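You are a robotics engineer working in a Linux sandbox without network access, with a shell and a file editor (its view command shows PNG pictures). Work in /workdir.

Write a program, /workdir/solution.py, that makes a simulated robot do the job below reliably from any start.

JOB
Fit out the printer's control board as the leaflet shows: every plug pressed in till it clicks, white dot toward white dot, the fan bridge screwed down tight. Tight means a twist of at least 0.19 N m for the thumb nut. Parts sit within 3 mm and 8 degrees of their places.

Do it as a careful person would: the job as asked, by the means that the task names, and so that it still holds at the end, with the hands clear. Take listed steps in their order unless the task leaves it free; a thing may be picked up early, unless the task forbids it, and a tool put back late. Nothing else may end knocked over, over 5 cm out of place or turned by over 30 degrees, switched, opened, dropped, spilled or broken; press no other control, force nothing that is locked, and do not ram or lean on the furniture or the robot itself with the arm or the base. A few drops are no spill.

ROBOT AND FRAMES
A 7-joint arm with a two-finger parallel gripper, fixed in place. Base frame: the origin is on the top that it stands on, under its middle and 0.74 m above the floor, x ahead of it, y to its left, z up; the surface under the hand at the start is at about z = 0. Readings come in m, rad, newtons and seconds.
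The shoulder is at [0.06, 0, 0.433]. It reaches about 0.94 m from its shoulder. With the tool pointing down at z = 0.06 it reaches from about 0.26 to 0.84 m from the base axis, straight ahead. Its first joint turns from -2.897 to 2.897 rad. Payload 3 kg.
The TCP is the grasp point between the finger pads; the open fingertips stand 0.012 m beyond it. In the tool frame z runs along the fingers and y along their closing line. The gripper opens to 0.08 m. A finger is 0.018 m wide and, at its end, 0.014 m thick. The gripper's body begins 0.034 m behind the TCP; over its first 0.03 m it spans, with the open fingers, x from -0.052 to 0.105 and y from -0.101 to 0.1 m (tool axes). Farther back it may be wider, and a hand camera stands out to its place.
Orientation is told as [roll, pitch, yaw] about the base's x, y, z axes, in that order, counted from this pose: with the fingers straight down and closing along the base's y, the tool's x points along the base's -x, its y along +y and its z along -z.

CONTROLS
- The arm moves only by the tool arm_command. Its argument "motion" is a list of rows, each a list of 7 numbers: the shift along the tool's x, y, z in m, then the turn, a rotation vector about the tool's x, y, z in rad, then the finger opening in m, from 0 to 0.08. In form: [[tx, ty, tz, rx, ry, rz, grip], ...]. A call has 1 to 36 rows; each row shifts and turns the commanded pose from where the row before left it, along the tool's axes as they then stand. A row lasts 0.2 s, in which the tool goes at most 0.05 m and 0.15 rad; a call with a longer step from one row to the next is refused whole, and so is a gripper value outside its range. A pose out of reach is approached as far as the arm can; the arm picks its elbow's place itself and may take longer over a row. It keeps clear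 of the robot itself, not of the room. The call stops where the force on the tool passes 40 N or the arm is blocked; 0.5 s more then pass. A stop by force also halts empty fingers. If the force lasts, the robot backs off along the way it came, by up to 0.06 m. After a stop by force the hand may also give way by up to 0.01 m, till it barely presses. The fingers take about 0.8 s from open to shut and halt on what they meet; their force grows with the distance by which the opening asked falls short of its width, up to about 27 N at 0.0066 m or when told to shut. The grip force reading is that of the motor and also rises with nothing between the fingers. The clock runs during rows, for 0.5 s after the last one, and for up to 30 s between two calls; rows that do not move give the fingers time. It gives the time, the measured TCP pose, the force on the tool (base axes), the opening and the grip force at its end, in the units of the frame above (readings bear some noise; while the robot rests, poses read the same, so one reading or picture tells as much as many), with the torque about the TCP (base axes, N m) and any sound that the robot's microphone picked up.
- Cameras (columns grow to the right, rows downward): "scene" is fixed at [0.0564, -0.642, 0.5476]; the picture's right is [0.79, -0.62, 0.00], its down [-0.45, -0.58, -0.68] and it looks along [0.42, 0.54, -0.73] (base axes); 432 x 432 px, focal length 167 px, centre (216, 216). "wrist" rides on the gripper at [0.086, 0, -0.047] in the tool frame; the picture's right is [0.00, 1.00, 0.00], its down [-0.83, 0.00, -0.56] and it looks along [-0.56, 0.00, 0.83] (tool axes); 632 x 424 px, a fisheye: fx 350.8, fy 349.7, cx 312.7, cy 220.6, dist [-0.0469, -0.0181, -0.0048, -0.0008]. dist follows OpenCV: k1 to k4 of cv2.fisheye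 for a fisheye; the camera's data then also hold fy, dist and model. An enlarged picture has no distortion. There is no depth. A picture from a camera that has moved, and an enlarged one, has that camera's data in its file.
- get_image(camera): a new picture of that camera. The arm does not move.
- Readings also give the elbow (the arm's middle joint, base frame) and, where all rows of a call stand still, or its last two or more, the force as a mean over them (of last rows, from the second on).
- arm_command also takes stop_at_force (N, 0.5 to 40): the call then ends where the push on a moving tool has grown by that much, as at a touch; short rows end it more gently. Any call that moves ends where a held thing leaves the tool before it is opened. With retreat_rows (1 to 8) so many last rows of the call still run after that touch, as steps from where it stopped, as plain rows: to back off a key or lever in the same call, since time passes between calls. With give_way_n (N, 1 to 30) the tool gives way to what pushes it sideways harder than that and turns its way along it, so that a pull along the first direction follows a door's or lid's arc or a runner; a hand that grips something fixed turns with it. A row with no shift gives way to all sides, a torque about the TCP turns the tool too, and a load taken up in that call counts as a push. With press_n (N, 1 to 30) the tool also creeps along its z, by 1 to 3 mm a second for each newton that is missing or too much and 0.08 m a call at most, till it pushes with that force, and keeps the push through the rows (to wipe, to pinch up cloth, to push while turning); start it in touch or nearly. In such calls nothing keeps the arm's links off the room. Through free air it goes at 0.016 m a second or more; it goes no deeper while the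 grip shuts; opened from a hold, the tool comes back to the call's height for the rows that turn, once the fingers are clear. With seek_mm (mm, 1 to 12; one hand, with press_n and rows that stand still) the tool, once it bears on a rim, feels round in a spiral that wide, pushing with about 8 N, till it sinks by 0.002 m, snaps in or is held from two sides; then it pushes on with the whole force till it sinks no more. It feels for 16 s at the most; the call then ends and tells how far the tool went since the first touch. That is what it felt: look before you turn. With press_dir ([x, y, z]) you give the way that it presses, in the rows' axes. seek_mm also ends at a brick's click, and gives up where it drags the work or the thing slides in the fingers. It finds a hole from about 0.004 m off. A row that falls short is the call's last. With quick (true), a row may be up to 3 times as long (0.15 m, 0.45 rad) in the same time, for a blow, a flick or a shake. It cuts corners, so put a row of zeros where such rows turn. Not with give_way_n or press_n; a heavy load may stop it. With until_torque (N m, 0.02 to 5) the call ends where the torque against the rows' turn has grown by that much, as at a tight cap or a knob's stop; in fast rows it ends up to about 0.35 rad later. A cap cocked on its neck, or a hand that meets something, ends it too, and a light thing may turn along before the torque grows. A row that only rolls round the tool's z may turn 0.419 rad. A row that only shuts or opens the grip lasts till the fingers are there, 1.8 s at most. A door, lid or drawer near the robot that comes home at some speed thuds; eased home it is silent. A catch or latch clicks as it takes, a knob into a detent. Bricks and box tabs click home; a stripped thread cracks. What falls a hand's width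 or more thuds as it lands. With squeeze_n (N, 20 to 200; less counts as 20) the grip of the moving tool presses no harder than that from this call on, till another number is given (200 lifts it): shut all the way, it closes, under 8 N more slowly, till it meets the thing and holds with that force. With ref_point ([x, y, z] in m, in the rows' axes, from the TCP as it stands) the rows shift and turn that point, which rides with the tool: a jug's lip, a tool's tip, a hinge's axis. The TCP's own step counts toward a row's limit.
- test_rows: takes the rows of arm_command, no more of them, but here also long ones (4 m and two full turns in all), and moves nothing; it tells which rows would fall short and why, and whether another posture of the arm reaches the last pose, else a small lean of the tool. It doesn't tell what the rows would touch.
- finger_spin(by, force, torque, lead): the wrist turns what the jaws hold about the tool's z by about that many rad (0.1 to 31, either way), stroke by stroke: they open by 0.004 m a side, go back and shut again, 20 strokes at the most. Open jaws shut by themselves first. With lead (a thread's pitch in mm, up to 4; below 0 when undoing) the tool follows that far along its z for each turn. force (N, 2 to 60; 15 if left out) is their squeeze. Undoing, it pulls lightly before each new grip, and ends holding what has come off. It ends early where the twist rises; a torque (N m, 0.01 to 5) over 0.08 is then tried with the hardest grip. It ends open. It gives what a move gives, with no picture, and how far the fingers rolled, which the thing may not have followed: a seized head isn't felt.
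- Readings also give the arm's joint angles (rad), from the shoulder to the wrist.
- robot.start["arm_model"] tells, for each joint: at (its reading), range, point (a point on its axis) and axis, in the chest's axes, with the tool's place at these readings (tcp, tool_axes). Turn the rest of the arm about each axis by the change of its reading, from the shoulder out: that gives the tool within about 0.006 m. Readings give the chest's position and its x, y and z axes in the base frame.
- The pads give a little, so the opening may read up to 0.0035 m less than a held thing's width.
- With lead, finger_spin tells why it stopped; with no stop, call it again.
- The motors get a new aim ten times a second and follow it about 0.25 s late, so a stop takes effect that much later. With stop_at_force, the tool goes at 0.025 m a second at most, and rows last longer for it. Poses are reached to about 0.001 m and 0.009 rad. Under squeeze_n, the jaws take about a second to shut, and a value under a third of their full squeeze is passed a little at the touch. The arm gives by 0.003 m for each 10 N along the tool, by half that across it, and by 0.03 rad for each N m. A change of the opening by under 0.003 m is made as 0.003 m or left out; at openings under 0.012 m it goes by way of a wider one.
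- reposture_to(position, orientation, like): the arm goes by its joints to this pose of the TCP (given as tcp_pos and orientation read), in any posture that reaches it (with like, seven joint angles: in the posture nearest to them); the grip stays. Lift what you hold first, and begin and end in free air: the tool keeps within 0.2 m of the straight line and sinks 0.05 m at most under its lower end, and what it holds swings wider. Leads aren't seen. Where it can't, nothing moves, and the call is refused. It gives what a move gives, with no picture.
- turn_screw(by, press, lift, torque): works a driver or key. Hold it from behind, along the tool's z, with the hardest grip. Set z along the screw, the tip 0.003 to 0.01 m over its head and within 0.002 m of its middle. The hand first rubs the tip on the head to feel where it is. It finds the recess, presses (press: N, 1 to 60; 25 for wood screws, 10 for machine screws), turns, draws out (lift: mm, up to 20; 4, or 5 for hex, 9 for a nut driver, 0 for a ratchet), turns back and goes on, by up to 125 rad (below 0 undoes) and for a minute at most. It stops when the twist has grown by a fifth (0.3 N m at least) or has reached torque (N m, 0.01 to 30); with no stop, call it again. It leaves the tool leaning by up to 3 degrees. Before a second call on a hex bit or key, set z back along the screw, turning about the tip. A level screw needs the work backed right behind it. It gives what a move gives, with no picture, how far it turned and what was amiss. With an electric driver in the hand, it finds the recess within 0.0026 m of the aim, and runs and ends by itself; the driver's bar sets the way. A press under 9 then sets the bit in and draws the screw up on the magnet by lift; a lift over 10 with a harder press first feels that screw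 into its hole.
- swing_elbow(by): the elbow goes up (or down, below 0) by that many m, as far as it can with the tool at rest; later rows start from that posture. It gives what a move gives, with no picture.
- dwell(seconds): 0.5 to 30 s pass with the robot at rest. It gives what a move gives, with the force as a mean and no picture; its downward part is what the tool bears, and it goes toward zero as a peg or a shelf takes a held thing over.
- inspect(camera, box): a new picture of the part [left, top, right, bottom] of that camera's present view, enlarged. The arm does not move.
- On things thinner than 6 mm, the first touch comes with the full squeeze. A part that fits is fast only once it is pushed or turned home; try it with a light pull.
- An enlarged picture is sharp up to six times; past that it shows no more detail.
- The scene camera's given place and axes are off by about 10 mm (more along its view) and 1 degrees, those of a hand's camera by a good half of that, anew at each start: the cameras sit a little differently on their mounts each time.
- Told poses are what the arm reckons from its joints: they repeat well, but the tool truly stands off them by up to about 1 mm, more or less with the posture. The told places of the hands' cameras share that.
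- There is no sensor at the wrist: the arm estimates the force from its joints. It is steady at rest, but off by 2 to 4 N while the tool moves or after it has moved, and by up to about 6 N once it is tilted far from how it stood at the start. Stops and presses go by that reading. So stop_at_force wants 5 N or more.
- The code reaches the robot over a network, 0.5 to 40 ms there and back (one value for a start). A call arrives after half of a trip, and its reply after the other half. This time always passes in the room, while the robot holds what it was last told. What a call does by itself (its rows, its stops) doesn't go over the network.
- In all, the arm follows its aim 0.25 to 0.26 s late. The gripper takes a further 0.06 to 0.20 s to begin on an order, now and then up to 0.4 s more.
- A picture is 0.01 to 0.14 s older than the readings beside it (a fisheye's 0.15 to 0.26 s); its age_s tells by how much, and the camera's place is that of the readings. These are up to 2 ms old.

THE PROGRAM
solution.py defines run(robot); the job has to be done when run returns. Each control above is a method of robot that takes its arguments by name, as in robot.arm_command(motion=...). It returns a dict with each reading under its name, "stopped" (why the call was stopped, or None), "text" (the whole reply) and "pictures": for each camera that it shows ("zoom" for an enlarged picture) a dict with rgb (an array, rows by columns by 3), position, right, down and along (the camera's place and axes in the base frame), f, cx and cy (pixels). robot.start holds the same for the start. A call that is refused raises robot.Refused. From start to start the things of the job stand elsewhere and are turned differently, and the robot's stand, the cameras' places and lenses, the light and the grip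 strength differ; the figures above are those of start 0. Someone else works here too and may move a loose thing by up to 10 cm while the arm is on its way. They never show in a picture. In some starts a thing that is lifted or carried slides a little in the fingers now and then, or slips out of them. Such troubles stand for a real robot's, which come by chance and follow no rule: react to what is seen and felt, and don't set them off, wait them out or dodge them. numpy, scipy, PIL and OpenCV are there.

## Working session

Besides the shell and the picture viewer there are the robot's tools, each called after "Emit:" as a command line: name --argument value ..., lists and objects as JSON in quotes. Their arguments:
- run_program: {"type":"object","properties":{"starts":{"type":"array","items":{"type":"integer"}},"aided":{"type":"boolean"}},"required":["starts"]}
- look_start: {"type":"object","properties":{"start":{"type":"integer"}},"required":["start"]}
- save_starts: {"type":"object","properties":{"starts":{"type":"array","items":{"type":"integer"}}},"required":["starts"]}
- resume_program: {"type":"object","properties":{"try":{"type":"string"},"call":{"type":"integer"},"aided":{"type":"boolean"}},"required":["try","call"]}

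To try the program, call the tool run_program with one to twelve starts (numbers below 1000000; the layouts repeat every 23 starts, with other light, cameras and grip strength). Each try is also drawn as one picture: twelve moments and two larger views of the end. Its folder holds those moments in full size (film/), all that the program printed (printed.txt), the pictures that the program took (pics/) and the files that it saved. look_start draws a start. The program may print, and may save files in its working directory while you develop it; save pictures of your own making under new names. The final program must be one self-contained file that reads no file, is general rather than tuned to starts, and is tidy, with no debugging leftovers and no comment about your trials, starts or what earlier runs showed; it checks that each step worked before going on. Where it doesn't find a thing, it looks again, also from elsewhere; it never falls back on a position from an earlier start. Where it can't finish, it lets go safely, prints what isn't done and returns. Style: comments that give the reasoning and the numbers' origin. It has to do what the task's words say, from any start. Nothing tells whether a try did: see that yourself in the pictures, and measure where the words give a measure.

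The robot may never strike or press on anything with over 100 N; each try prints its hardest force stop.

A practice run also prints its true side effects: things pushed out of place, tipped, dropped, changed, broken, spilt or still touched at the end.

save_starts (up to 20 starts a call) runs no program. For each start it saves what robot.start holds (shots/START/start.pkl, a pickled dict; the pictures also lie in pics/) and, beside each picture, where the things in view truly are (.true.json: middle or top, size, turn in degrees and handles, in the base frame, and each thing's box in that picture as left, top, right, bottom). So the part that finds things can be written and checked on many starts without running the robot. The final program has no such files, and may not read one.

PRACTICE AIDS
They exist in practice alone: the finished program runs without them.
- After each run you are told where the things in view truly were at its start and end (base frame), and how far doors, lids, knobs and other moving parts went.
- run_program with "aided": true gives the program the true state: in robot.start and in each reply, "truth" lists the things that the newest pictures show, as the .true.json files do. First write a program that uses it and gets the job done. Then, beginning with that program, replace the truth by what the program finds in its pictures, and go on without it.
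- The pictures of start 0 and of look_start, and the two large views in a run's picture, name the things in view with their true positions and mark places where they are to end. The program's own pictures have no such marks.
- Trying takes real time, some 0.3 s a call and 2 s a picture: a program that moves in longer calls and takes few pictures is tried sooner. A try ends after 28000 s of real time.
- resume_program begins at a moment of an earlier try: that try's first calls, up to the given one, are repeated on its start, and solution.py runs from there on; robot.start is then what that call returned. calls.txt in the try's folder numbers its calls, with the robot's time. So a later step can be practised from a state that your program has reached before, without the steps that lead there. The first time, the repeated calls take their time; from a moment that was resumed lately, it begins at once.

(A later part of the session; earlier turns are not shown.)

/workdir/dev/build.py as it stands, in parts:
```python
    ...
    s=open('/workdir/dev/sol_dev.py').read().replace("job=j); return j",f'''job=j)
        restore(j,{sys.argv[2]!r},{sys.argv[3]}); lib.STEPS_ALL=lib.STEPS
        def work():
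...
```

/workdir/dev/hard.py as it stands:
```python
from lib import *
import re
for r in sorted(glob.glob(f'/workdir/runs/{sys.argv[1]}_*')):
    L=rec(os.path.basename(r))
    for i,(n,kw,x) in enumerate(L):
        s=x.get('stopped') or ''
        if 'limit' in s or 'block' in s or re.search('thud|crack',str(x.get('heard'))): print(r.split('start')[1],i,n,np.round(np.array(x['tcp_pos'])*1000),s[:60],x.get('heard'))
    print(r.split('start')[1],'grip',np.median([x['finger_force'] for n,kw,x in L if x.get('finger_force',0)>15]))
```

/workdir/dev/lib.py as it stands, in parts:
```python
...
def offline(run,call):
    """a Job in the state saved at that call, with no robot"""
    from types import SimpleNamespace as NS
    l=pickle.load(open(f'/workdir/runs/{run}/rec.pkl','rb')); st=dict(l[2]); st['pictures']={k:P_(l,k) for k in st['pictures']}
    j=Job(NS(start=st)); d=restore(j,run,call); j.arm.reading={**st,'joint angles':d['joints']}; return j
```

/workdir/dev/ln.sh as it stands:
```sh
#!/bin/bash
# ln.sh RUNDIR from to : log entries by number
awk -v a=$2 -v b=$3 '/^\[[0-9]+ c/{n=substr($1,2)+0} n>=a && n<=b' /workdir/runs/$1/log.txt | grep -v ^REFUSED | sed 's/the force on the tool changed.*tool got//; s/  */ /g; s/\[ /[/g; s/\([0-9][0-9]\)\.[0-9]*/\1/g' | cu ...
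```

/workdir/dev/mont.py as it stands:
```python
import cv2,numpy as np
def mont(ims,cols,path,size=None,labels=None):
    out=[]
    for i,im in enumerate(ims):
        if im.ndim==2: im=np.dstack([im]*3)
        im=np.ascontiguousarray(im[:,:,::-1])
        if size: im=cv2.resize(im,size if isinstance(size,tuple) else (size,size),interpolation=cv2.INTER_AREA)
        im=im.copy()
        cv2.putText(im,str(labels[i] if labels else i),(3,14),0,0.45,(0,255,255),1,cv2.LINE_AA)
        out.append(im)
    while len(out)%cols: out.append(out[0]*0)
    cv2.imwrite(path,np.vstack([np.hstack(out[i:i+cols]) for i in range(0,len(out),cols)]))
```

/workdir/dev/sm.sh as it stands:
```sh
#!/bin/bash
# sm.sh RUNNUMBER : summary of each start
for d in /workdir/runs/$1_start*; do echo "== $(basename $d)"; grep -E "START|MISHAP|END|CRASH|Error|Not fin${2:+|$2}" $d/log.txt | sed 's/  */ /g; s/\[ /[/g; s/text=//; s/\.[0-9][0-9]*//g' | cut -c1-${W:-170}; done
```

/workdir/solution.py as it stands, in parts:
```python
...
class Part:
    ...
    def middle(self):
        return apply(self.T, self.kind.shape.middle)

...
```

```bash
cd /workdir; cat src/p8_bench.py
```

```text
# ----------------------------------------------------------------------------------------------
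# What is known about the bench, and looking for it
# ----------------------------------------------------------------------------------------------

UNSEEN_ROOM = np.array([box((-2000, -2000, 0), (2000, 2000, 275))])    # nothing tops the leaflet
STAND_SHAPE = Shape([("black", block(450, 356, 72, 103, -75, 46)), ("black", block(400, 280, 0, 72, -100, 45)),
                     ("white", block(230, 170, 103, 440, 25))], 500)
# Places in the board's frame that are well clear of the table's edge and of the wall.
WORK_AREA = np.array([(x, y, -BOARD_TOP) for x in range(-440, 441, 20) for y in range(-320, 161, 20)])
LOOKOUTS = ((0, -10), (0, -230), (-280, -200), (-280, 60), (280, 60), (280, -200), (0, 120))
UPRIGHT = np.diag([0, 0, 1e3, 1e8, 1e8, 0])     # a fit's weight that keeps a thing flat on the table


class Part:
    def __init__(self, kind, T, rating=1.0):
        self.kind, self.T, self.rating, self.fitted = kind, T, rating, False
        self.moves = 0      # how often it has been set on the table

    @property
    def middle(self):
        return apply(self.T, self.kind.shape.middle)

    @property
    def boxes(self):
        return placed(self.kind.boxes, self.T)


def ball(centre, radius):
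    return centre + radius * sphere(20)


def surroundings(kind, T, margin):
    """Points round a part, that far from it."""
    corners = list(itertools.product(*zip(kind.shape.low, kind.shape.high)))
    return np.vstack([ball(corner, margin) for corner in apply(T, corners)])


def hidden_share(points, eye, screens):
    hidden = [shape.hides(apply(inverse(T), points), apply(inverse(T), eye)) for shape, T in screens]
    return np.any(hidden, axis=0).mean()


def straight_down(along):
    """A liking for cameras that look straight down, the picture's long side in this direction."""
    return lambda camera: 30 * (1 + camera[2, 2]) - 3 * abs(camera[:3, 0] @ along)


class Bench:
    def __init__(self, arm):
        self.arm = arm
        self.board = self.leaflet = None
        self.holders = []           # (shape, boxes, pose)
        self.parts = []
        self.board_looks = []       # (told camera pose, points on the board, the same as that camera saw them)
        self.tcp_looks = []         # the TCP as the camera saw it
        self.bare = np.zeros(len(WORK_AREA))    # how much bare table has been seen round each place
        self.failed_grips = []      # tool poses
        arm.obstacles = self.obstacles

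    def fixtures(self):
        """Boxes of all that is not a part."""
        if self.leaflet is None:
            return np.vstack([UNSEEN_ROOM, STAND])
        return np.vstack([TABLE, STAND, placed(np.vstack([BOARD_BOXES, WALL]), self.board),
                          placed(LEAFLET_BOXES, self.leaflet), *[placed(boxes, T) for _, boxes, T in self.holders]])

    def obstacles(self, but=()):
        return np.vstack([self.fixtures(), *[part.boxes for part in self.parts if part not in but]])

    def screens(self):
        return [(STAND_SHAPE, np.eye(4))] + ([] if self.leaflet is None else [(LEAFLET, self.leaflet)])

    def picture(self, points=None):
        view = self.arm.picture(points)
        return self.annotated(view) if self.leaflet is not None else view

    def annotated(self, view):
        """Tell a view what hides parts, and where the bench has a part's colour."""
        view.screens = view.screens[:1] + self.screens()
        pcb, white = view.shadow(PCB, self.board, 2), view.shadow(PLATE, self.board, 2)
        for shape, _, T in self.holders:
            white |= view.shadow(shape, T, 2)
        green = view.smooth[..., 1]
        if pcb.any():       # the green plugs are brighter than the circuit board, but not than their sockets
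            view.backdrop["green"] = pcb & (green < 1.4 * np.median(green[pcb])) | view.shadow(TERMINALS, self.board, 2)
        view.backdrop["white"] = white
        return view

    def look_at(self, point, distance, dislike=lambda camera: 0.0):
        """Bring the wrist camera to where it has a free sight of the point from that far."""
        arm, obstacles, options = self.arm, self.obstacles(), []
        body, ring = arm.body(), point + stack((circle(15, sides=4), 0))
        for yaw, pitch, roll in itertools.product(range(0, 360, 20), (34, 17, 0, -15), (0, -25, 25)):
            R = about(Z, yaw) @ about(X, roll) @ about(Y, pitch) @ FINGERS_DOWN
            T = pose(R, point - R @ apply(CAMERA, distance * Z))
            if gap(placed(body, T), obstacles) >= 25:
                posture, cost = arm.best_posture(T, obstacles)
                if posture is not None:
                    cost += 12 * hidden_share(ring, apply(T, CAMERA[:3, 3]), self.screens()) + abs(roll) / 80
                    options.append((cost + dislike(T @ CAMERA), T, posture))
        for _, T, posture in sorted(options, key=lambda option: option[0])[:6]:
            path = arm.route(arm.joints, posture)
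            if path:
                with contextlib.suppress(Mishap):
                    return arm.follow(path, T)
        raise NoWay("there is no place to look from")

    def neighbours(self, part):
        return [(other.kind.shape, other.T) for other in self.parts if other is not part]

    def hidden(self, part, T, tool):
        """How much of a part at the pose T other things hide from the camera, with the hand at `tool`."""
        points = apply(T, part.kind.shape.points[::len(part.kind.shape.points) // 30])
        screens = [*self.screens(), *self.neighbours(part), (BOARD, self.board)]
        return hidden_share(points, apply(tool, CAMERA[:3, 3]), screens)

    def look_closely(self, part):
        self.look_at(part.middle, 170, lambda camera: 12 * self.hidden(part, part.T, camera @ inverse(CAMERA)))

    def match_board(self, guesses, doubt):
        """Fit the board within `doubt` mm of one of the guesses, in a new picture: (pose or None, picture)."""
        view = self.picture(apply(guesses[0], rim(236, 156, 0, 2)))
        view.screens += [(part.kind.shape, guesses[0] @ inverse(self.board) @ part.T)
                         for part in self.parts if part.fitted]
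        guesses = [slide(BOARD, slide(BOARD, T, view, doubt, doubt), view, 3) for T in guesses]
        T, score = max((fit(BOARD, T, view, (2, 1.5, 1, 0.7, 0.5, 0.4, 0.3, 0.2, 0.2)) for T in guesses),
                       key=lambda result: result[1])
        DEBUG("board", view, _board=T, score=score, step=step_between(guesses[0], T)[:3])
        return T if score > 0.33 else None, view

    def measure_board(self, guesses, doubt):
        """Add a look at the board to those that fix the camera's mount; False if it doesn't show."""
        T, view = self.match_board(guesses, doubt)
        if T is None:
            return False
        points = BOARD.points[shown_edges(BOARD, T, view)]
        points = points[np.linspace(0, len(points) - 1, 16).astype(int)]
        self.board_looks.append((view.told, points, apply(inverse(view.T) @ T, points)))
        self.board = T
        self.solve_mount()
        return True

    def check_board(self):
        """Look for the board anew, in case it has been moved; gives a wide picture of it."""
        self.look_at(self.board[:3, 3], 330, straight_down(self.board[:3, 0]))
        wide = self.picture()
        T = level(sight_board([wide], self.board[:3, 3], 130)[0], BOARD_TOP)
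        T = T if T[:3, 0] @ self.board[:3, 0] > 0 else T @ pose(about(Z, 180))
        T = self.match_board([T, self.board], 8)[0]
        if T is not None and (norm(step_between(self.board, T)[:2]) > 1.5 or apart(level(T), self.board)[1] > 0.7):
            for part in self.parts:
                part.T = level(T, BOARD_TOP) @ inverse(self.board) @ part.T if part.fitted else part.T
            self.board = level(T, BOARD_TOP)
        return self.annotated(wide)

    def measure_pads(self):
        """See where the fingers stand from the camera; unlike the board, this is free of the arm's errors."""
        pads, tool = pad_shape(self.arm.grip), self.arm.pose
        view = self.arm.picture(apply(tool, 1.15 * pads.corners))
        view.screens = []
        T, score = fit(pads, slide(pads, tool, view, 3, 3), view, FINE, (tool, np.diag([0, 0, 0, 1e4, 1e6, 1e4])))
        DEBUG("pads", view, score=score, off=(inverse(tool) @ T)[:3, 3])
        if score > 0.4 and apart(T, tool)[0] < 3:
            self.tcp_looks.append(apply(inverse(view.T), T[:3, 3]))
            self.solve_mount()

    def solve_mount(self):
        """The camera's mount and the board's pose that best agree with all looks at the board and the pads."""
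        flat = level(self.board, BOARD_TOP)

        def unpack(z):
            return pose(turn(z[3:6] / 1000), z[:3]), nudged(flat, np.r_[z[6:9], 0, 0, z[9] / 1000])

        def misfit(z):
            mount, board = unpack(z)
            # Far pictures count for less. The last terms hold the mount and the board's height
            # to what is known of them beforehand.
            errors = [(apply(told @ mount, seen) - apply(board, points)).ravel() * 200 / norm(seen.mean(0))
                      for told, points, seen in self.board_looks]
            errors += [apply(CAMERA @ mount, tcp) * 15 for tcp in self.tcp_looks]
            return np.concatenate([*errors, z[:3] / 4, z[3:6] / 8, z[8:9] * 3])

        result = least_squares(misfit, np.ones(10), diff_step=1e-3)
        DEBUG("mount", x=result.x, rms=np.sqrt((result.fun ** 2).mean()))
        self.arm.mount, self.board = unpack(result.x)

    def first_sights(self):
        """Wide pictures that may show the board: those of the start, then others with the hand turned round."""
        yield [View(picture) for picture in self.arm.robot.start["pictures"].values()]
        ahead = self.arm.aim
        for a in (-70, -140, 70, 140):
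            self.arm.line(ahead @ pose(about(Z, a)))
            yield [self.picture()]

    def find_board(self):
        """Find the board roughly, then exactly from straight above; gives the wide picture from there."""
        for views in self.first_sights():
            rough = [sight_board([view], np.array([300, 0]), np.array([500, 700]))[::-1] for view in views]
            for T in [T for score, T in best_first(rough) if score > 0.4]:
                with contextlib.suppress(Mishap):
                    self.look_at(T[:3, 3], 440, straight_down(T[:3, 0]))
                    view = self.picture()
                    T, score = sight_board([view], T[:3, 3], 250)
                    T = level(T, BOARD_TOP)
                    if score > 0.4 and self.measure_board([T, T @ pose(about(Z, 180))], 21):
                        view.remount(self.arm.mount)
                        return view
        raise Mishap("the board is nowhere to be seen")

    def calibrate(self):
        """See the board from different sides, as the camera sits a little askew on its mount."""
        for x in (0, -40, 40, 0):
            def sameness(camera):
                return -min(apart(camera, told)[1] + 1.5 * angle_between(camera[:3, 2], told[:3, 2])
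                            for told, _, _ in self.board_looks) / 30
            self.look_at(apply(self.board, (x, 0, 0)), 200, sameness)
            self.measure_board([self.board], 24 if len(self.board_looks) < 3 else 8)
        self.measure_pads()

    def floor_at(self, points):
        """Height of the table, tray or board under each point."""
        slabs = [(self.board, (129, 87), 4), (self.board, (110, 70), BOARD_TOP)]
        slabs += [(T, (94, 64), 6) for _, _, T in self.holders]
        return np.max([z * (abs(apply(inverse(T), points)[..., :2]) < half).all(-1) for T, half, z in slabs], axis=0)

    def settled(self, kind, T, eye, most):
        """T moved along the line of sight, which a picture tells least about, till the part rests on something.

        On the bare table the height is sure; elsewhere the part is lowered by at most so much.
        """
        floors = self.floor_at(apply(T, 1.2 * kind.shape.corners))
        if np.ptp(floors) == 0 and T[2, 2] > 0.997:
            T = level(T, T[2, 3])
        sight = unit(apply(T, kind.shape.middle) - eye)
        shifts = np.arange(-12, most + 3 * (floors.max() == 0), 0.2)[:, None] * sight
        points = apply(T, kind.shape.points) + shifts[:, None]
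        misfit = abs((points[..., 2] - self.floor_at(points)).min(1)) + 0.3 * norm(shifts, axis=1)
        return shifted(T, shifts[misfit.argmin()])

    def note_bare_table(self, view):
        """Remember the places that a wide picture shows to be bare table."""
        spots = apply(self.board, WORK_AREA)[:, None] + stack((circle(36, sides=12), 0), (circle(18, sides=6), 0))
        self.bare = np.maximum(self.bare, (view.votes(spots, "table") > 0).mean(1))

    def bare_spots(self, part, toward, least):
        """Free places in easy reach, at least that far from a part: first those that are on its way."""
        spots, things = apply(self.board, WORK_AREA) * [1, 1, 0], self.obstacles(but=[part])[len(TABLE):]
        away, reach = norm(spots - part.middle, axis=1), norm((spots - SHOULDER)[:, :2], axis=1)
        costs = away + norm(spots - toward, axis=1) + 600 * (1 - self.bare) + 4 * np.maximum(abs(reach - 510) - 110, 0)
        costs[(away < least) | (abs(reach - 510) > 200)] = math.inf
        while np.isfinite(costs).any():
            spot = spots[costs.argmin()]
            costs[costs.argmin()] = math.inf
            # Room for the fingers all round it, and for the hand's body above.
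            room = np.array([box(spot, spot + 60 * Z, 42), box(spot + (-80, -80, 65), spot + (80, 80, 150))])
            if gap(room, things, 1) > 0:
                costs[norm(spots - spot, axis=1) < 35] = math.inf
                yield spot

    def blobs(self, view):
        """Patches of the parts' colours in a wide picture that no known thing explains: (colour, place, mm2)."""
        trays, free = view.backdrop["white"], view.open.copy()
        for part in self.parts:
            free &= ~view.shadow(part.kind.shape, part.T, 3)
        ground = (view.masks["table"] | trays).astype(np.float32)
        # Things on the floor or on a shelf aren't surrounded by the table.
        on_table = cv2.blur(ground * free, (61, 61)) > 0.4 * cv2.blur(free.astype(np.float32), (61, 61))
        masks, found = dict(view.masks), []
        for colour, bench, least in (("green", view.backdrop.get("green", trays), 3),
                                     ("white", trays & ~view.shadow(PCB, self.board), 4),
                                     ("black", view.shadow(PLATE, self.board, 4), 4)):
            mask = (masks[colour] & ~bench).astype(np.uint8)
            masks[colour] = cv2.morphologyEx(mask, cv2.MORPH_OPEN, np.ones((least, least)))
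        for colour in [*dict.fromkeys(kind.main for kind in KINDS), "black"]:
            mask = cv2.morphologyEx(masks[colour].astype(np.uint8), cv2.MORPH_CLOSE, np.ones((3, 3)))
            _, _, stats, centres = cv2.connectedComponentsWithStats(mask * free)
            for pixels, centre in zip(stats[1:, cv2.CC_STAT_AREA], centres[1:]):
                point = view.on_level(centre, 12)
                point = view.on_level(centre, 9 + self.floor_at(point))
                distance = norm(point - view.eye)
                area = pixels * (distance / view.f[0]) ** 2
                least, most = (110, 900) if colour in ("white", "black") else (30, 9000)
                if (pixels > 8 and least < area < most and distance < 1.6 * view.eye[2] and norm(point[:2]) < 1050
                        and on_table[int(centre[1]), int(centre[0])]):
                    found.append((colour, point, area))
        return found

    def loose(self, kind=None):
        return [part for part in self.parts if not part.fitted and kind in (None, part.kind)]

    def missing(self, kind):
        return sum(part.kind is kind for part in self.parts) < sum(step[0] is kind for step in STEPS)

    def scan(self, wide, wanted=None):
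        """Bring the list of loose parts up to date from a wide picture, with a close-up of each new patch.

        With a kind `wanted`, any patch at all is tried for that kind.
        """
        self.note_bare_table(wide)
        for part in self.loose():
            place = wide.shadow(part.kind.shape, part.T, 1)
            if wide.shows(ball(part.middle, part.kind.radius), 20).all() and wide.open[place].all():
                if wide.masks["table"][place].mean() > 0.8:
                    print("gone", part.kind.name, part.middle)  # DEBUG
                    self.parts.remove(part)
        DEBUG("scan", wide, blobs=[f"{c} {p[:2].round()} {a:.0f}" for c, p, a in self.blobs(wide)])
        known = list(self.parts)
        self.examine_pockets(wide)
        for colour, point, area in sorted(self.blobs(wide), key=lambda blob: not wanted or blob[0] != wanted.main):
            if any(gap(part.boxes, box(point, point)[None]) < 8 for part in self.parts if part not in known):
                continue
            if wanted and self.missing(wanted) and self.floor_at(point) < BOARD_TOP and wanted is not BRIDGE:
                self.examine({colour, wanted.main}, point)
            elif colour == "orange" and area > 800 and self.examine_bridge(wide, point):
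                continue
            elif colour != "black" and (colour != "white" or self.missing(SPACER)):
                self.examine({colour}, point)

    def identify(self, colours, view, point):
        """The best match among the small parts of these colours: (rating, pose, kind)."""
        return best_first((*recognise(kind, view, point, self.floor_at(point)), kind)
                          for kind in KINDS if kind.main in colours and kind is not BRIDGE)[0]

    def add(self, part):
        """List a part, unless a surer one takes up its place; gives whether it was listed."""
        rivals = [other for other in self.parts if gap(part.boxes, other.boxes) < -4]
        if any(other.fitted or other.rating > part.rating for other in rivals):
            return False
        self.parts = [other for other in self.parts if other not in rivals] + [part]
        return True

    def examine(self, colours, point):
        view = self.picture(ball(point, 36))
        rating, T, kind = self.identify(colours, view, point)
        DEBUG("examine", view, kind, T, ratings=[rating])
        if rating > (1.15 if self.floor_at(point) == BOARD_TOP else 0.95):      # the board is full of edges
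            self.add(Part(kind, plain_pose(kind, self.settled(kind, T, view.eye, 12)), rating))

    def look_over(self, place, distance, along, wanted=None):
        """Scan the table round a place in the board's frame, if the camera can get there."""
        with contextlib.suppress(Mishap):
            self.look_at(apply(self.board, (*place, 0)), distance, straight_down(self.board[:3, :3] @ along))
            self.scan(self.picture(), wanted)

    def search(self, kind):
        """Look over the table from one place after another till a loose part of this kind is known."""
        for distance, along in ((330, Y), (230, X)):
            for place in LOOKOUTS:
                if self.loose(kind):
                    return
                self.look_over(place, distance, along, kind)
            if not self.loose(kind):    # it may have been taken for another part of its colour
                self.parts = [part for part in self.parts if part.fitted or part.kind.main != kind.main]

    def examine_pockets(self, wide):
        """The two tall plugs show little from above, so their pockets in the tray are tried directly."""
        tray = self.holders[-1][2]
        for kind, place in ((RADIO, (70, 35, 6)), (STICK, (46, -35, 6))):
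            middle = apply(tray, place) + 20 * Z
            if len(self.holders) < 2 or not self.missing(kind) or not wide.shows(ball(middle, 20), 20).all():
                continue
            view = self.picture(ball(middle, 36))
            guesses = [slide(kind.shape, tray @ pose(about(Z, a), place), view, 4) for a in (0, 180)]
            rating, T = best_first(rated_fit(kind, T, view, FINE, (20, 2000)) for T in guesses)[0]
            DEBUG("pocket", view, kind, T, ratings=[rating])
            if rating > 0.8:
                self.add(Part(kind, T, 2))

    def refit(self, part):
        """Measure a part anew from near by; False if it isn't there."""
        kind = part.kind
        view = self.picture(surroundings(kind, part.T, 18))
        view.screens += self.neighbours(part)
        rating, T = rated_fit(kind, slide(kind.shape, part.T, view, 6), view, COARSE + FINE)
        rating, T = right_way_round(kind, rating, T, view)
        first = rating  # DEBUG
        if (rating < 1.35 or mark_seen(kind, T, view) < 0) and kind is not BRIDGE:
            rating, T, kind = best_first([(rating + 0.02, T, kind), self.identify({kind.main}, view, part.middle)])[0]
        DEBUG("refit", view, kind, T, ratings=[first, rating], dot=mark_seen(kind, T, view), change=step_between(part.T, T) * [1, 1, 1, 57, 57, 57], settle=(self.settled(kind, T, view.eye, 4) - T)[2, 3])
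        self.parts.remove(part)
        same = kind is part.kind
        part.kind, part.rating, part.T = kind, rating + 1, plain_pose(kind, self.settled(kind, T, view.eye, 1.5))
        return rating > 0.95 and self.add(part) and same

    def examine_bridge(self, wide, point):
        z = self.floor_at(point)
        ends = np.vstack([rim(34, 38, z + 4, 3) + x * X for x in (-90, 90)])
        tests = [(ends, "orange", 1), (rim(120, 32, z + 14), "black", 0.5), (rim(230, 54, z + 4), "orange", -0.5)]
        T = shifted(place_flat([wide], tests, (*(point[:2] - 110), 0), (*(point[:2] + 110), 180))[0], z * Z)
        view = self.picture(apply(T, rim(250, 70, 0, 2)))
        rating, T = rated_fit(BRIDGE, slide(BRIDGE.shape, T, view, 6), view, (3, 2, 2) + COARSE + FINE[:3])
        DEBUG("bridge", view, BRIDGE, T, ratings=[rating])
        return rating > 1.1 and self.add(Part(BRIDGE, T, rating))

    def survey(self):
        self.arm.grip = WIDE
        self.arm.shift(max(0, 390 - self.arm.pose[2, 3]) * Z, 45)      # the hand may start just over the leaflet
        views = [self.find_board()]
        self.leaflet = sight_leaflet(views, self.board)[0]
        self.calibrate()
        views[0].remount(self.arm.mount)
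        for side, (shape, boxes) in ((-1, DRIVER_HOLDER), (1, PLUG_HOLDER)):
            self.look_at(apply(self.board, (side * 210, -60, 0)), 440, straight_down(self.board[:3, 1]))
            views.append(self.arm.picture())
            self.leaflet = sight_leaflet(views, self.board)[0]
            wide = copy.copy(views[-1])
            wide.open = wide.open & ~np.any([wide.shadow(*screen, 3) for screen in self.screens()], axis=0)
            T = sight_holder([views[0], wide], self.board, side)[0]
            view = self.picture(apply(T, rim(200, 140, 0, 2)))
            self.holders.append((shape, boxes, fit(shape, T, view, (2, 1.5, 1, 0.7, 0.5, 0.4), (T, UPRIGHT))[0]))
            self.scan(self.annotated(wide))
        for place in LOOKOUTS:      # a part that isn't known could be knocked
            if any(map(self.missing, KINDS)):
                self.look_over(place, 330, X)
```

```bash
cd /workdir; cmp solution.py dev/final_v2.py && echo same; python dev/build.py final dev/tmp_final.py; python dev/lint.py dev/tmp_final.py; ls runs | tail -15; tail -30 runs/040_start120/calls.txt; cat dev/sol_dev.py
```

```text
same
2398 lines
unused {'run'}
score undefined {'frame', 'tests', 'views'}
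look_at unused {'camera'}
038_start31
038_start37
039_start105
040_start112
040_start113
040_start114
040_start115
040_start116
040_start117
040_start118
040_start119
040_start120
040_start121
040_start122
040_start123
231 332.3 s arm_command
232 335.1 s arm_command
233 335.1 s inspect
234 336.1 s arm_command
235 336.1 s inspect
236 338.3 s arm_command
237 340.8 s arm_command
238 342.7 s arm_command
239 344.2 s arm_command
240 345.1 s arm_command
241 345.8 s reposture_to
242 345.8 s inspect
243 377.2 s reposture_to
244 379.0 s reposture_to
245 379.8 s reposture_to
246 379.8 s inspect
247 380.9 s arm_command
248 382.0 s arm_command
249 384.3 s reposture_to
250 386.6 s reposture_to
251 386.6 s get_image
252 418.1 s reposture_to
253 418.2 s inspect
254 419.2 s arm_command
255 420.8 s reposture_to
256 420.8 s get_image
257 452.9 s reposture_to
258 452.9 s inspect
259 454.0 s arm_command
260 455.1 s reposture_to
import sys,time,traceback; sys.path.insert(0,'/workdir/dev')
import lib
from lib import *
def run(robot):
    out=sys.stdout; sys.stdout=open('log.txt','w'); t0=time.time()
    robot=Rec(robot); J=lib.Job; jobs=[]
    def make(r):
        j=J(r); jobs.append(j); lib._dbg.update(on=True,robot=robot,arm=j.arm,job=j); return j
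    lib.Job=make
    try: lib.run(robot)
    except Exception: traceback.print_exc(file=sys.stdout); print('CRASH')
    try: audit(robot,jobs[0])
    except Exception: traceback.print_exc(file=sys.stdout)
    print('END done',jobs[0].done,'real',round(time.time()-t0),'cpu',round(time.process_time()),'calls',robot.n)
    sys.stdout.flush(); sys.stdout=out
```

```bash
cd /workdir; python dev/build.py dev
```

```text
(no output)
```

Emit:
run_program --starts '[120]' --aided true

```text
start 120: the program ran to its end; ended at 1595 s after 964 calls; force stops 2, the hardest at 60 N; side effects: none; picture: runs/041_start120/film.png
truly, at the start (base frame, m): fan bridge middle [0.472, 0.305, 0.007], turned -135.0 degrees; white spacer middle [0.531, 0.483, 0.017], turned -27.0 degrees; white spacer middle [0.249, 0.09, 0.017], turned -50.0 degrees; blue motor driver middle [0.633, 0.537, 0.008], turned -23.0 degrees; blue motor driver middle [0.476, 0.421, 0.008], turned 92.0 degrees; blue motor driver middle [0.786, 0.328, 0.008], turned -75.0 degrees; blue motor driver middle [0.554, 0.338, 0.009], turned 142.0 degrees; gold motor driver middle [0.579, 0.419, 0.008], turned -45.0 degrees; green terminal plug middle [0.335, -0.127, 0.008], turned -16.0 degrees; green terminal plug middle [0.457, -0.037, 0.008], turned 168.0 degrees; green terminal plug middle [0.233, -0.072, 0.008], turned -171.0 degrees; red fuse middle [0.349, 0.274, 0.003], turned 80.0 degrees; yellow fuse middle [0.402, 0.17, 0.003], turned 146.0 degrees; orange relay middle [0.359, 0.339, 0.009], turned 145.0 degrees; wireless module middle [0.336, -0.025, 0.026], turned -135.0 degrees; teal firmware stick middle [0.304, 0.042, 0.027], turned -135.0 degrees
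truly, at the end (base frame, m): fan bridge middle [0.59, 0.187, 0.052], turned -135.0 degrees; blue motor driver middle [0.59, 0.187, 0.023], turned -135.0 degrees; blue motor driver middle [0.636, 0.233, 0.023], turned -135.0 degrees; green terminal plug middle [0.584, 0.287, 0.022], turned -135.0 degrees; green terminal plug middle [0.602, 0.305, 0.023], turned -135.0 degrees; green terminal plug middle [0.566, 0.269, 0.022], turned -135.0 degrees; red fuse middle [0.546, 0.249, 0.021], turned -135.0 degrees; yellow fuse middle [0.531, 0.234, 0.021], turned -136.0 degrees; orange relay middle [0.511, 0.214, 0.023], turned -135.0 degrees; wireless module middle [0.49, 0.193, 0.031], turned -135.0 degrees; teal firmware stick middle [0.471, 0.174, 0.032], turned 45.0 degrees; thumb nut middle [0.658, 0.255, 0.056], turned -115.0 degrees; thumb nut middle [0.523, 0.119, 0.056], turned 41.0 degrees; leaflet middle [0.805, 0.053, 0.133], turned -126.0 degrees; driver holder middle [0.728, 0.417, 0.006], turned -135.0 degrees; plug holder middle [0.361, 0.049, 0.006], turned -135.0 degrees
```

```bash
cd /workdir; dev/sm.sh 041; python dev/hard.py 041; grep -n "bridge" runs/041_start120/log.txt | cut -c1-200 | head -20
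```

```text
== 041_start120
[35 c46] START count=[4 1 3 1 1 1 1 1 2 1 2] t=39
[81 c132] MISHAP the held thing left the tool; the commanded pose is now the measured one at=[610 210 91] t=179
[349 c614] MISHAP the held thing left the tool; the commanded pose is now the measured one at=[357 312 87] t=903
[459 c788] MISHAP stopped in row 6: the held thing left the tool; the commanded pose is now the measured one at=[470. 306 86] t=1159
[468 c804] MISHAP stopped in row 5: the held thing left the tool; the commanded pose is now the measured one at=[469 305 69] t=1181
END done 18 real 1545 cpu 83 calls 964
120 546 arm_command [546. 248.  30.] stopped in row 4: the force on the tool passed its limit at  snap
120 599 arm_command [531. 233.  30.] stopped in row 4: the force on the tool passed its limit at  snap
120 grip 29.0
22:[22 c30] bridge fan bridge [470.9 304.2   5.6] up [-0.01  0.01  1.  ] ratings=[1.62]
456:[455 c781] plan fan bridge purpose=fit cost=0.35 lean=0 width=40.0 opening=56.0 tcp=[ 0.   0.  18.1] up=[ 0.01  0.01 -1.  ] d=[192.15   1.14]
457:[456 c784] refit fan bridge [470.7 306.9   6.3] up [0. 0. 1.] ratings=[1.65 1.65] dot=0 change=[-0.13  2.64  0.7  -0.24 -0.78 -0.08] settle=0.65
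458:[457 c784] plan fan bridge purpose=fit cost=0.29 lean=0 width=40.0 opening=56.0 tcp=[ 0.   0.  18.1] up=[ 0. -0. -1.] d=[2.5  1.11]
464:[463 c796] bridge fan bridge [469.6 305.9   5.6] up [0.   0.01 1.  ] ratings=[1.58]
465:[464 c796] plan fan bridge purpose=fit cost=0.82 lean=0 width=40.0 opening=56.0 tcp=[ 0.   0.  18.1] up=[ 0.   -0.01 -1.  ] d=[219.47 175.06]
466:[465 c800] refit fan bridge [469.8 305.3   6.1] up [ 0. -0.  1.] ratings=[1.69 1.69] dot=0 change=[ 0.26 -0.67  0.44 -0.47 -0.41  0.09] settle=0.98
467:[466 c800] plan fan bridge purpose=fit cost=0.35 lean=0 width=40.0 opening=56.0 tcp=[ 0.   0.  18.1] up=[-0. -0. -1.] d=[0.82 0.52]
472:[471 c812] bridge fan bridge [471.3 303.3   5.7] up [0.   0.01 1.  ] ratings=[1.57]
473:[472 c812] plan fan bridge purpose=fit cost=3.49 lean=0 width=40.0 opening=56.0 tcp=[ 0.   0.  18.1] up=[-0.    0.01 -1.  ] d=[218.24  34.49]
474:[473 c814] refit fan bridge [471.4 303.7   5.8] up [ 0.   -0.01  1.  ] ratings=[1.69 1.69] dot=0 change=[ 0.21  0.34  0.11 -0.58 -0.63 -0.11] settle=1.14
475:[474 c814] plan fan bridge purpose=fit cost=3.29 lean=0 width=40.0 opening=56.0 tcp=[ 0.   0.  18.1] up=[ 0.  0. -1.] d=[0.48 0.42]
477:[476 c822] held fan bridge [589.9 187.   73.2] up [-0. -0.  1.] ratings=[1.66] change=[-0.43  0.28  1.31 -0.06  0.04  0.05]
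479:[478 c825] held fan bridge [589.7 187.3  71.6] up [-0.  0.  1.] ratings=[1.67] change=[-0.7   0.13  0.   -0.16 -0.03 -0.09]
481:[480 c825] place fan bridge [589.3 186.9  71.9] up [-0.  0.  1.] score=0.55 board=[ 0.51 -0.1  -0.05 -0.08 -0.07 -0.13]
483:[482 c827] held fan bridge [590.8 187.   64.7] up [-0. -0.  1.] ratings=[1.67] change=[-0.34  0.13  0.92  0.21  0.07  0.02]
485:[484 c827] place fan bridge [590.3 186.6  65.2] up [-0. -0.  1.] score=0.51 board=[ 0.24 -0.59 -0.65  0.05 -0.22 -0.23]
488:[487 c830] DONE fan bridge t=1211.4
```

```bash
cd /workdir; cp dev/final_v2.py solution.py; grep -n "def restore" -A22 dev/lib.py; grep -n "def offline" -A16 dev/lib.py; grep -n "class Rec" -A32 dev/lib.py; ls runs/041_start120/state; grep -n "DONE" runs/041_start120/log.txt | head -5; sed -n 180,262p runs/040_start120/calls.txt | awk '{printf "%s:%s:%s ", $1,$2,$4}'
```

```text
101:def restore(j,run,call):
102-    d=pickle.load(open(f'/workdir/runs/{run}/state/{call}.pkl','rb')); b=j.bench
103-    b.board,b.leaflet,b.bare,b.failed_grips=d['board'],d['leaflet'],d['bare'],d['failed']; b.holders=[(*H,T) for H,T in zip((DRIVER_HOLDER,PLUG_HOLDER),d['holders'])]; b.parts=[]
104-    for n,T,r,f,m in d['parts']: P=Part(KN[n],T,r); P.fitted=f; P.moves=m; b.parts.append(P)
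105-    j.arm.mount,j.done,j.arm.aim,j.arm.grip=d['mount'],d['done'],d['aim'],d['grip']; return d
106-def offline(run,call):
107-    """a Job in the state saved at that call, with no robot"""
108-    from types import SimpleNamespace as NS
109-    l=pickle.load(open(f'/workdir/runs/{run}/rec.pkl','rb')); st=dict(l[2]); st['pictures']={k:P_(l,k) for k in st['pictures']}
110-    j=Job(NS(start=st)); d=restore(j,run,call); j.arm.reading={**st,'joint angles':d['joints']}; return j
106:def offline(run,call):
107-    """a Job in the state saved at that call, with no robot"""
108-    from types import SimpleNamespace as NS
109-    l=pickle.load(open(f'/workdir/runs/{run}/rec.pkl','rb')); st=dict(l[2]); st['pictures']={k:P_(l,k) for k in st['pictures']}
110-    j=Job(NS(start=st)); d=restore(j,run,call); j.arm.reading={**st,'joint angles':d['joints']}; return j
50:class Rec:
51-    """robot proxy that logs every call (pictures as jpg-free arrays) to log.pkl"""
52-    def __init__(s,robot): s.r=robot; s.start=robot.start; s.Refused=robot.Refused; s.f=open('rec.pkl','wb'); s.n=0; s.put('start',{},robot.start); s.t=0
53-    def put(s,name,kw,r):
54-        s.truth=r.get("truth") or []
55-        r=dict(r); r['pictures']={k:{**p,'rgb':cv2.imencode('.jpg',np.ascontiguousarray(p['rgb'][:,:,::-1]),[cv2.IMWRITE_JPEG_QUALITY,96,cv2.IMWRITE_JPEG_SAMPLING_FACTOR,cv2.IMWRITE_JPEG_SAMPLING_FACTOR_444])[1]} for k,p in (r.get('pictures') or {}).items()}
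56-        pickle.dump((name,kw,r),s.f); s.f.flush()
57-    def __getattr__(s,name):
58-        def f(**kw):
59-            t=time.time()
60-            try: r=getattr(s.r,name)(**kw)
61-            except s.Refused as e: print('REFUSED',name,kw,'from',_dbg['arm'].joints.tolist(),e,flush=True); raise
62-            s.t+=time.time()-t; s.n+=1; s.put(name,kw,r); return r
63-        return f
64-def rec(run):
65-    f=open(sorted(glob.glob(f'/workdir/runs/{run}*/rec.pkl'),key=len)[0],'rb'); L=[]
66-    while True:
67-        try: L.append(pickle.load(f))
68-        except EOFError: return L
69-def P_(l,k=None):
70-    p=l[2]['pictures']; p=p[k] if k else list(p.values())[-1]
71-    return {**p,'rgb':cv2.imdecode(p['rgb'],1)[:,:,::-1]}
72-_dbg={'n':0,'on':False,'robot':None}
73-def DEBUG(tag,view=None,kind=None,T=None,**kw):
74-    n=_dbg['n']=_dbg['n']+1; c=_dbg['robot'].n if _dbg['robot'] else 0
75-    f=lambda v: np.round(v,2) if not isinstance(v,str) and not (isinstance(v,list) and v and isinstance(v[0],str)) and v is not None else v
76-    print(f'[{n} c{c}] {tag}',kind.name if kind else '',*(() if T is None else (apply(T,kind.shape.middle).round(1),'up',T[2,:3])),*[f'{k}={f(v)}' for k,v in kw.items() if k[0]!='_' and k not in('point','floor','kinds')],flush=True)
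77-    if _dbg['on'] and tag in('DONE','MISHAP','START'):
78-        j=_dbg['job']; os.makedirs('state',exist_ok=True); b=j.bench
79-        pickle.dump(dict(board=b.board,leaflet=b.leaflet,holders=[h[2] for h in b.holders],bare=b.bare,parts=[(p.kind.name,p.T,p.rating,p.fitted,p.moves) for p in b.parts],mount=j.arm.mount,done=j.done,aim=j.arm.aim,grip=j.arm.grip,joints=j.arm.joints,failed=b.failed_grips),open(f'state/{c}.pkl','wb'))
80-    if _dbg['on'] and view is not None:
81-        os.makedirs('dbg',exist_ok=True)
82-        d=dict(tag=tag,kind=kind and kind.name,T=T,kw=kw,jpg=cv2.imencode('.jpg',np.ascontiguousarray(view.rgb[:,:,::-1]),[1,96,cv2.IMWRITE_JPEG_SAMPLING_FACTOR,cv2.IMWRITE_JPEG_SAMPLING_FACTOR_444])[1],cam=view.T,f=view.f,centre=view.centre,dist=view.dist,gains=view.gains,call=c,reading={k:v for k,v in _dbg['arm'].reading.items() if k not in('pictures','arm_model')})
132.pkl
179.pkl
241.pkl
319.pkl
360.pkl
404.pkl
46.pkl
462.pkl
507.pkl
550.pkl
603.pkl
614.pkl
677.pkl
711.pkl
737.pkl
760.pkl
781.pkl
788.pkl
804.pkl
830.pkl
86.pkl
894.pkl
957.pkl
60:[60 c86] DONE blue driver t=101.1
109:[109 c179] DONE blue driver t=246.7
143:[143 c241] DONE blue driver t=343.1
185:[184 c319] DONE blue driver t=454.9
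210:[209 c360] DONE gold driver t=515.0
180:248.4:reposture_to 181:248.4:inspect 182:252.0:arm_command 183:254.2:reposture_to 184:254.2:inspect 185:259.1:reposture_to 186:261.6:reposture_to 187:261.6:inspect 188:263.4:arm_command 189:267.3:arm_command 190:268.2:arm_command 191:269.9:arm_command 192:271.2:reposture_to 193:272.6:reposture_to 194:273.8:reposture_to 195:275.1:reposture_to 196:275.1:inspect 197:275.9:arm_command 198:281.4:arm_command 199:282.3:arm_command 200:284.0:arm_command 201:285.2:arm_command 202:287.3:reposture_to 203:289.3:reposture_to 204:289.3:inspect 205:290.9:arm_command 206:294.9:arm_command 207:296.0:arm_command 208:297.7:arm_command 209:299.4:reposture_to 210:301.1:reposture_to 211:302.8:reposture_to 212:304.5:reposture_to 213:304.5:inspect 214:305.3:arm_command 215:310.4:arm_command 216:311.3:arm_command 217:313.0:arm_command 218:314.3:arm_command 219:315.6:reposture_to 220:317.1:reposture_to 221:317.1:inspect 222:318.7:arm_command 223:322.0:arm_command 224:323.1:arm_command 225:324.9:arm_command 226:326.5:reposture_to 227:328.2:reposture_to 228:329.9:reposture_to 229:331.5:reposture_to 230:331.5:inspect 231:332.3:arm_command 232:335.1:arm_command 233:335.1:inspect 234:336.1:arm_command 235:336.1:inspect 236:338.3:arm_command 237:340.8:arm_command 238:342.7:arm_command 239:344.2:arm_command 240:345.1:arm_command 241:345.8:reposture_to 242:345.8:inspect 243:377.2:reposture_to 244:379.0:reposture_to 245:379.8:reposture_to 246:379.8:inspect 247:380.9:arm_command 248:382.0:arm_command 249:384.3:reposture_to 250:386.6:reposture_to 251:386.6:get_image 252:418.1:reposture_to 253:418.2:inspect 254:419.2:arm_command 255:420.8:reposture_to 256:420.8:get_image 257:452.9:reposture_to 258:452.9:inspect 259:454.0:arm_command 260:455.1:reposture_to 
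```

```bash
cd /workdir; python dev/build.py resume 041_start120 241 1; sed -i 's/lib.STEPS_ALL=lib.STEPS/lib.STEPS_ALL=lib.STEPS; j.arm.aim=j.arm.pose; j.arm.grip=j.arm.width/' solution.py; cat solution.py; cd dev; python -c "
from lib import *
j=offline('041_start120',241)
for p in j.bench.parts: print(p.kind.name,p.middle.round(),p.fitted)"
```

```text
import sys,time,traceback; sys.path.insert(0,'/workdir/dev')
import lib
from lib import *
def run(robot):
    out=sys.stdout; sys.stdout=open('log.txt','w'); t0=time.time()
    l=pickle.load(open('/workdir/runs/041_start120/rec.pkl','rb')); robot=Rec(robot); robot.start={**robot.start,'pictures':{k:P_(l,k) for k in l[2]['pictures']}}; J=lib.Job; jobs=[]
    def make(r):
        j=J(r); jobs.append(j); lib._dbg.update(on=True,robot=robot,arm=j.arm,job=j)
        restore(j,'041_start120',241); lib.STEPS_ALL=lib.STEPS; j.arm.aim=j.arm.pose; j.arm.grip=j.arm.width
        def work():
            for step in STEPS[j.done:j.done+1]:
                j.do_step(*step); j.done+=1; DEBUG('DONE',kind=step[0],t=j.arm.reading['t'])
        j.work=work; return j
    lib.Job=make
    try: lib.run(robot)
    except Exception: traceback.print_exc(file=sys.stdout); print('CRASH')
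    try: audit(robot,jobs[0])
    except Exception: traceback.print_exc(file=sys.stdout)
    print('END done',jobs[0].done,'real',round(time.time()-t0),'cpu',round(time.process_time()),'calls',robot.n)
    sys.stdout.flush(); sys.stdout=out
gold driver [578. 418.   8.] False
thumb nut [738. 208.   7.] False
fan bridge [471. 304.   6.] False
relay [359. 338.   9.] False
spacer [530. 482.  17.] False
wireless module [335. -24.  26.] False
firmware stick [303.  42.  27.] False
thumb nut [524.  29.   7.] False
yellow fuse [401. 170.   3.] False
green plug [233. -71.   7.] False
green plug [ 334. -126.    8.] False
green plug [456. -37.   8.] False
red fuse [348. 274.   3.] False
spacer [248.  90.  17.] False
blue driver [635. 232.  23.] True
relay [285. 299.   9.] False
blue driver [612. 209.  23.] True
blue driver [590. 187.  23.] True
```

Emit:
resume_program --try "040_start120" --call 242 --aided true

```text
start 120: the program ran to its end; ended at 463 s after 29 calls; force stops 0; side effects: none; picture: runs/042_start120/film.png
truly, at the start (base frame, m): fan bridge middle [0.472, 0.305, 0.007], turned -135.0 degrees; white spacer middle [0.531, 0.483, 0.017], turned -27.0 degrees; white spacer middle [0.249, 0.09, 0.017], turned -50.0 degrees; blue motor driver middle [0.633, 0.537, 0.008], turned -23.0 degrees; blue motor driver middle [0.476, 0.421, 0.008], turned 92.0 degrees; blue motor driver middle [0.786, 0.328, 0.008], turned -75.0 degrees; blue motor driver middle [0.554, 0.338, 0.009], turned 142.0 degrees; gold motor driver middle [0.579, 0.419, 0.008], turned -45.0 degrees; green terminal plug middle [0.335, -0.127, 0.008], turned -16.0 degrees; green terminal plug middle [0.457, -0.037, 0.008], turned 168.0 degrees; green terminal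 plug middle [0.233, -0.072, 0.008], turned -171.0 degrees; red fuse middle [0.349, 0.274, 0.003], turned 80.0 degrees; yellow fuse middle [0.402, 0.17, 0.003], turned 146.0 degrees; orange relay middle [0.359, 0.339, 0.009], turned 145.0 degrees; wireless module middle [0.336, -0.025, 0.026], turned -135.0 degrees; teal firmware stick middle [0.304, 0.042, 0.027], turned -135.0 degrees
truly, at the end (base frame, m): fan bridge middle [0.472, 0.306, 0.007], turned -135.0 degrees; white spacer middle [0.531, 0.483, 0.017], turned -27.0 degrees; white spacer middle [0.249, 0.09, 0.017], turned -50.0 degrees; blue motor driver middle [0.59, 0.187, 0.023], turned -135.0 degrees; blue motor driver middle [0.613, 0.21, 0.023], turned -135.0 degrees; blue motor driver middle [0.878, 0.361, 0.008], turned -85.0 degrees; blue motor driver middle [0.636, 0.233, 0.023], turned -135.0 degrees; gold motor driver middle [0.579, 0.419, 0.008], turned -45.0 degrees; green terminal plug middle [0.335, -0.127, 0.008], turned -16.0 degrees; green terminal plug middle [0.457, -0.037, 0.008], turned 168.0 degrees; green terminal plug middle [0.233, -0.072, 0.008], turned -171.0 degrees; yellow fuse middle [0.402, 0.17, 0.003], turned 146.0 degrees; orange relay middle [0.359, 0.339, 0.009], turned 145.0 degrees; wireless module middle [0.336, -0.025, 0.026], turned -135.0 degrees; teal firmware stick middle [0.304, 0.042, 0.027], turned -135.0 degrees; thumb nut middle [0.739, 0.21, 0.007], turned 132.0 degrees
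```

```bash
cd /workdir; grep -n "relay" runs/041_start120/log.txt | cut -c1-160 | head; dev/sm.sh 042; W=200 dev/ln.sh 042_start120 1 70
```

```text
23:[23 c31] examine relay [359.2 337.8   9.2] up [ 1.  0. -0.] ratings=[1.73]
84:[84 c138] examine relay [283.2 299.7   6.9] up [ 1.    0.   -0.01] ratings=[1.7]
144:gone relay [358.77 337.66   8.54]
346:[345 c603] plan relay purpose=stand cost=5.99 lean=1 width=22.0 opening=38.0 tcp=[ 7.71  0.   23.85] up=[ 0.78 -0.   -0.62] d=[242.72  90.31]
347:[346 c607] refit relay [281.3 299.9   7.6] up [ 1.   -0.   -0.03] ratings=[1.61 1.61] dot=0 change=[-3.28  0.61 -0.72  0.88  1.02  0.24] settle=1.2
348:[347 c607] plan relay purpose=stand cost=5.91 lean=1 width=22.0 opening=38.0 tcp=[ 9.5   0.   23.68] up=[ 0.8  0.  -0.6] d=[3.34 1.61]
352:[351 c620] examine relay [266.9 228.9  10.9] up [-0. -0. -1.] ratings=[1.53]
353:[352 c620] plan relay purpose=lay cost=11.38 lean=5 width=22.0 opening=38.0 tcp=[6.81 0.   6.44] up=[ 0.78  0.   -0.63] d=[217.4   99.65]
354:[353 c622] refit relay [268.9 228.6  10.2] up [ 0.01  0.   -1.  ] ratings=[1.75 1.75] dot=0 change=[ 1.65 -0.48 -1.79 -0.35 -0.46 -0.08] settle=1.8
355:[354 c622] plan relay purpose=lay cost=11.22 lean=5 width=22.0 opening=38.0 tcp=[6.81 0.   6.44] up=[ 0.77 -0.   -0.63] d=[1.83 0.81]
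== 042_start120
[7 c11] MISHAP there is no way to take the blue driver at=[836 344 91] t=387
[10 c17] MISHAP there is no way to take the blue driver at=[836 344. 92] t=422
[13 c22] MISHAP there is no way to take the blue driver at=[836 343 92] t=456
Not finished, as there is no way to take the blue driver. Not fitted: blue driver, gold driver, green plug, green plug, green plug, red fuse, yellow fuse, relay, wireless
END done 3 real 187 cpu 117 calls 29
[1 c2] scan blobs=['green [547 282] 30', 'white [564 122] 124', 'white [551 279] 113', 'white [569 298] 112', 'white [587 317] 121', 'white [630 284] 275']
[2 c3] examine green plug ratings=[-1.]
[3 c5] scan blobs=['white [558 127] 138', 'white [581 149] 126']
[4 c8] scan blobs=['blue [880 352] 131']
[5 c9] examine blue driver [877 360 9. ] up [0.99 -0.03 -0.1 ] ratings=[1.26]
[6 c11] refit blue driver [877 359 8.8] up [1. -0.02 -0.08] ratings=[1.61 1.61] dot=0 change=[0.48 -0.41 0.24 -1.16 0.69 -0.41] settle=-0.6
[7 c11] MISHAP text=there is no way to take the blue driver at=[836 344 91] t=387
[8 c15] scan blobs=[]
[9 c17] refit blue driver [878 359 9.2] up [1. -0.01 -0.04] ratings=[1.63 1.63] dot=0 change=[0.09 0.01 0.47 -2.29 0.14 0.17] settle=-0.8
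[10 c17] MISHAP text=there is no way to take the blue driver at=[836 344 92] t=422
[11 c20] scan blobs=[]
[12 c22] refit blue driver [878 359 10] up [1. -0.05 -0.05] ratings=[1.63 1.63] dot=0 change=[0.52 0.4 1.85 0.54 -2.28 -0.19] settle=-1.4
[13 c22] MISHAP text=there is no way to take the blue driver at=[836 343 92] t=456
Not finished, as there is no way to take the blue driver. Not fitted: blue driver, gold driver, green plug, green plug, green plug, red fuse, yellow fuse, relay, wireless module, firmware stick, space
[14 c27] final 
AUDIT blue [0, 35, 13] 0 | blue [-33, 35, 13] 0 | blue [-327, 115, -2] 50 | blue [-65, 35, 13] 0 | drive [-260, -30, -4] 0 | fan b [-1, -133, -3] 0 | gold [-157, -137, -2] 90 | green [435, -34, -2] -3
END done 3 real 187 cpu 117 calls 29
```

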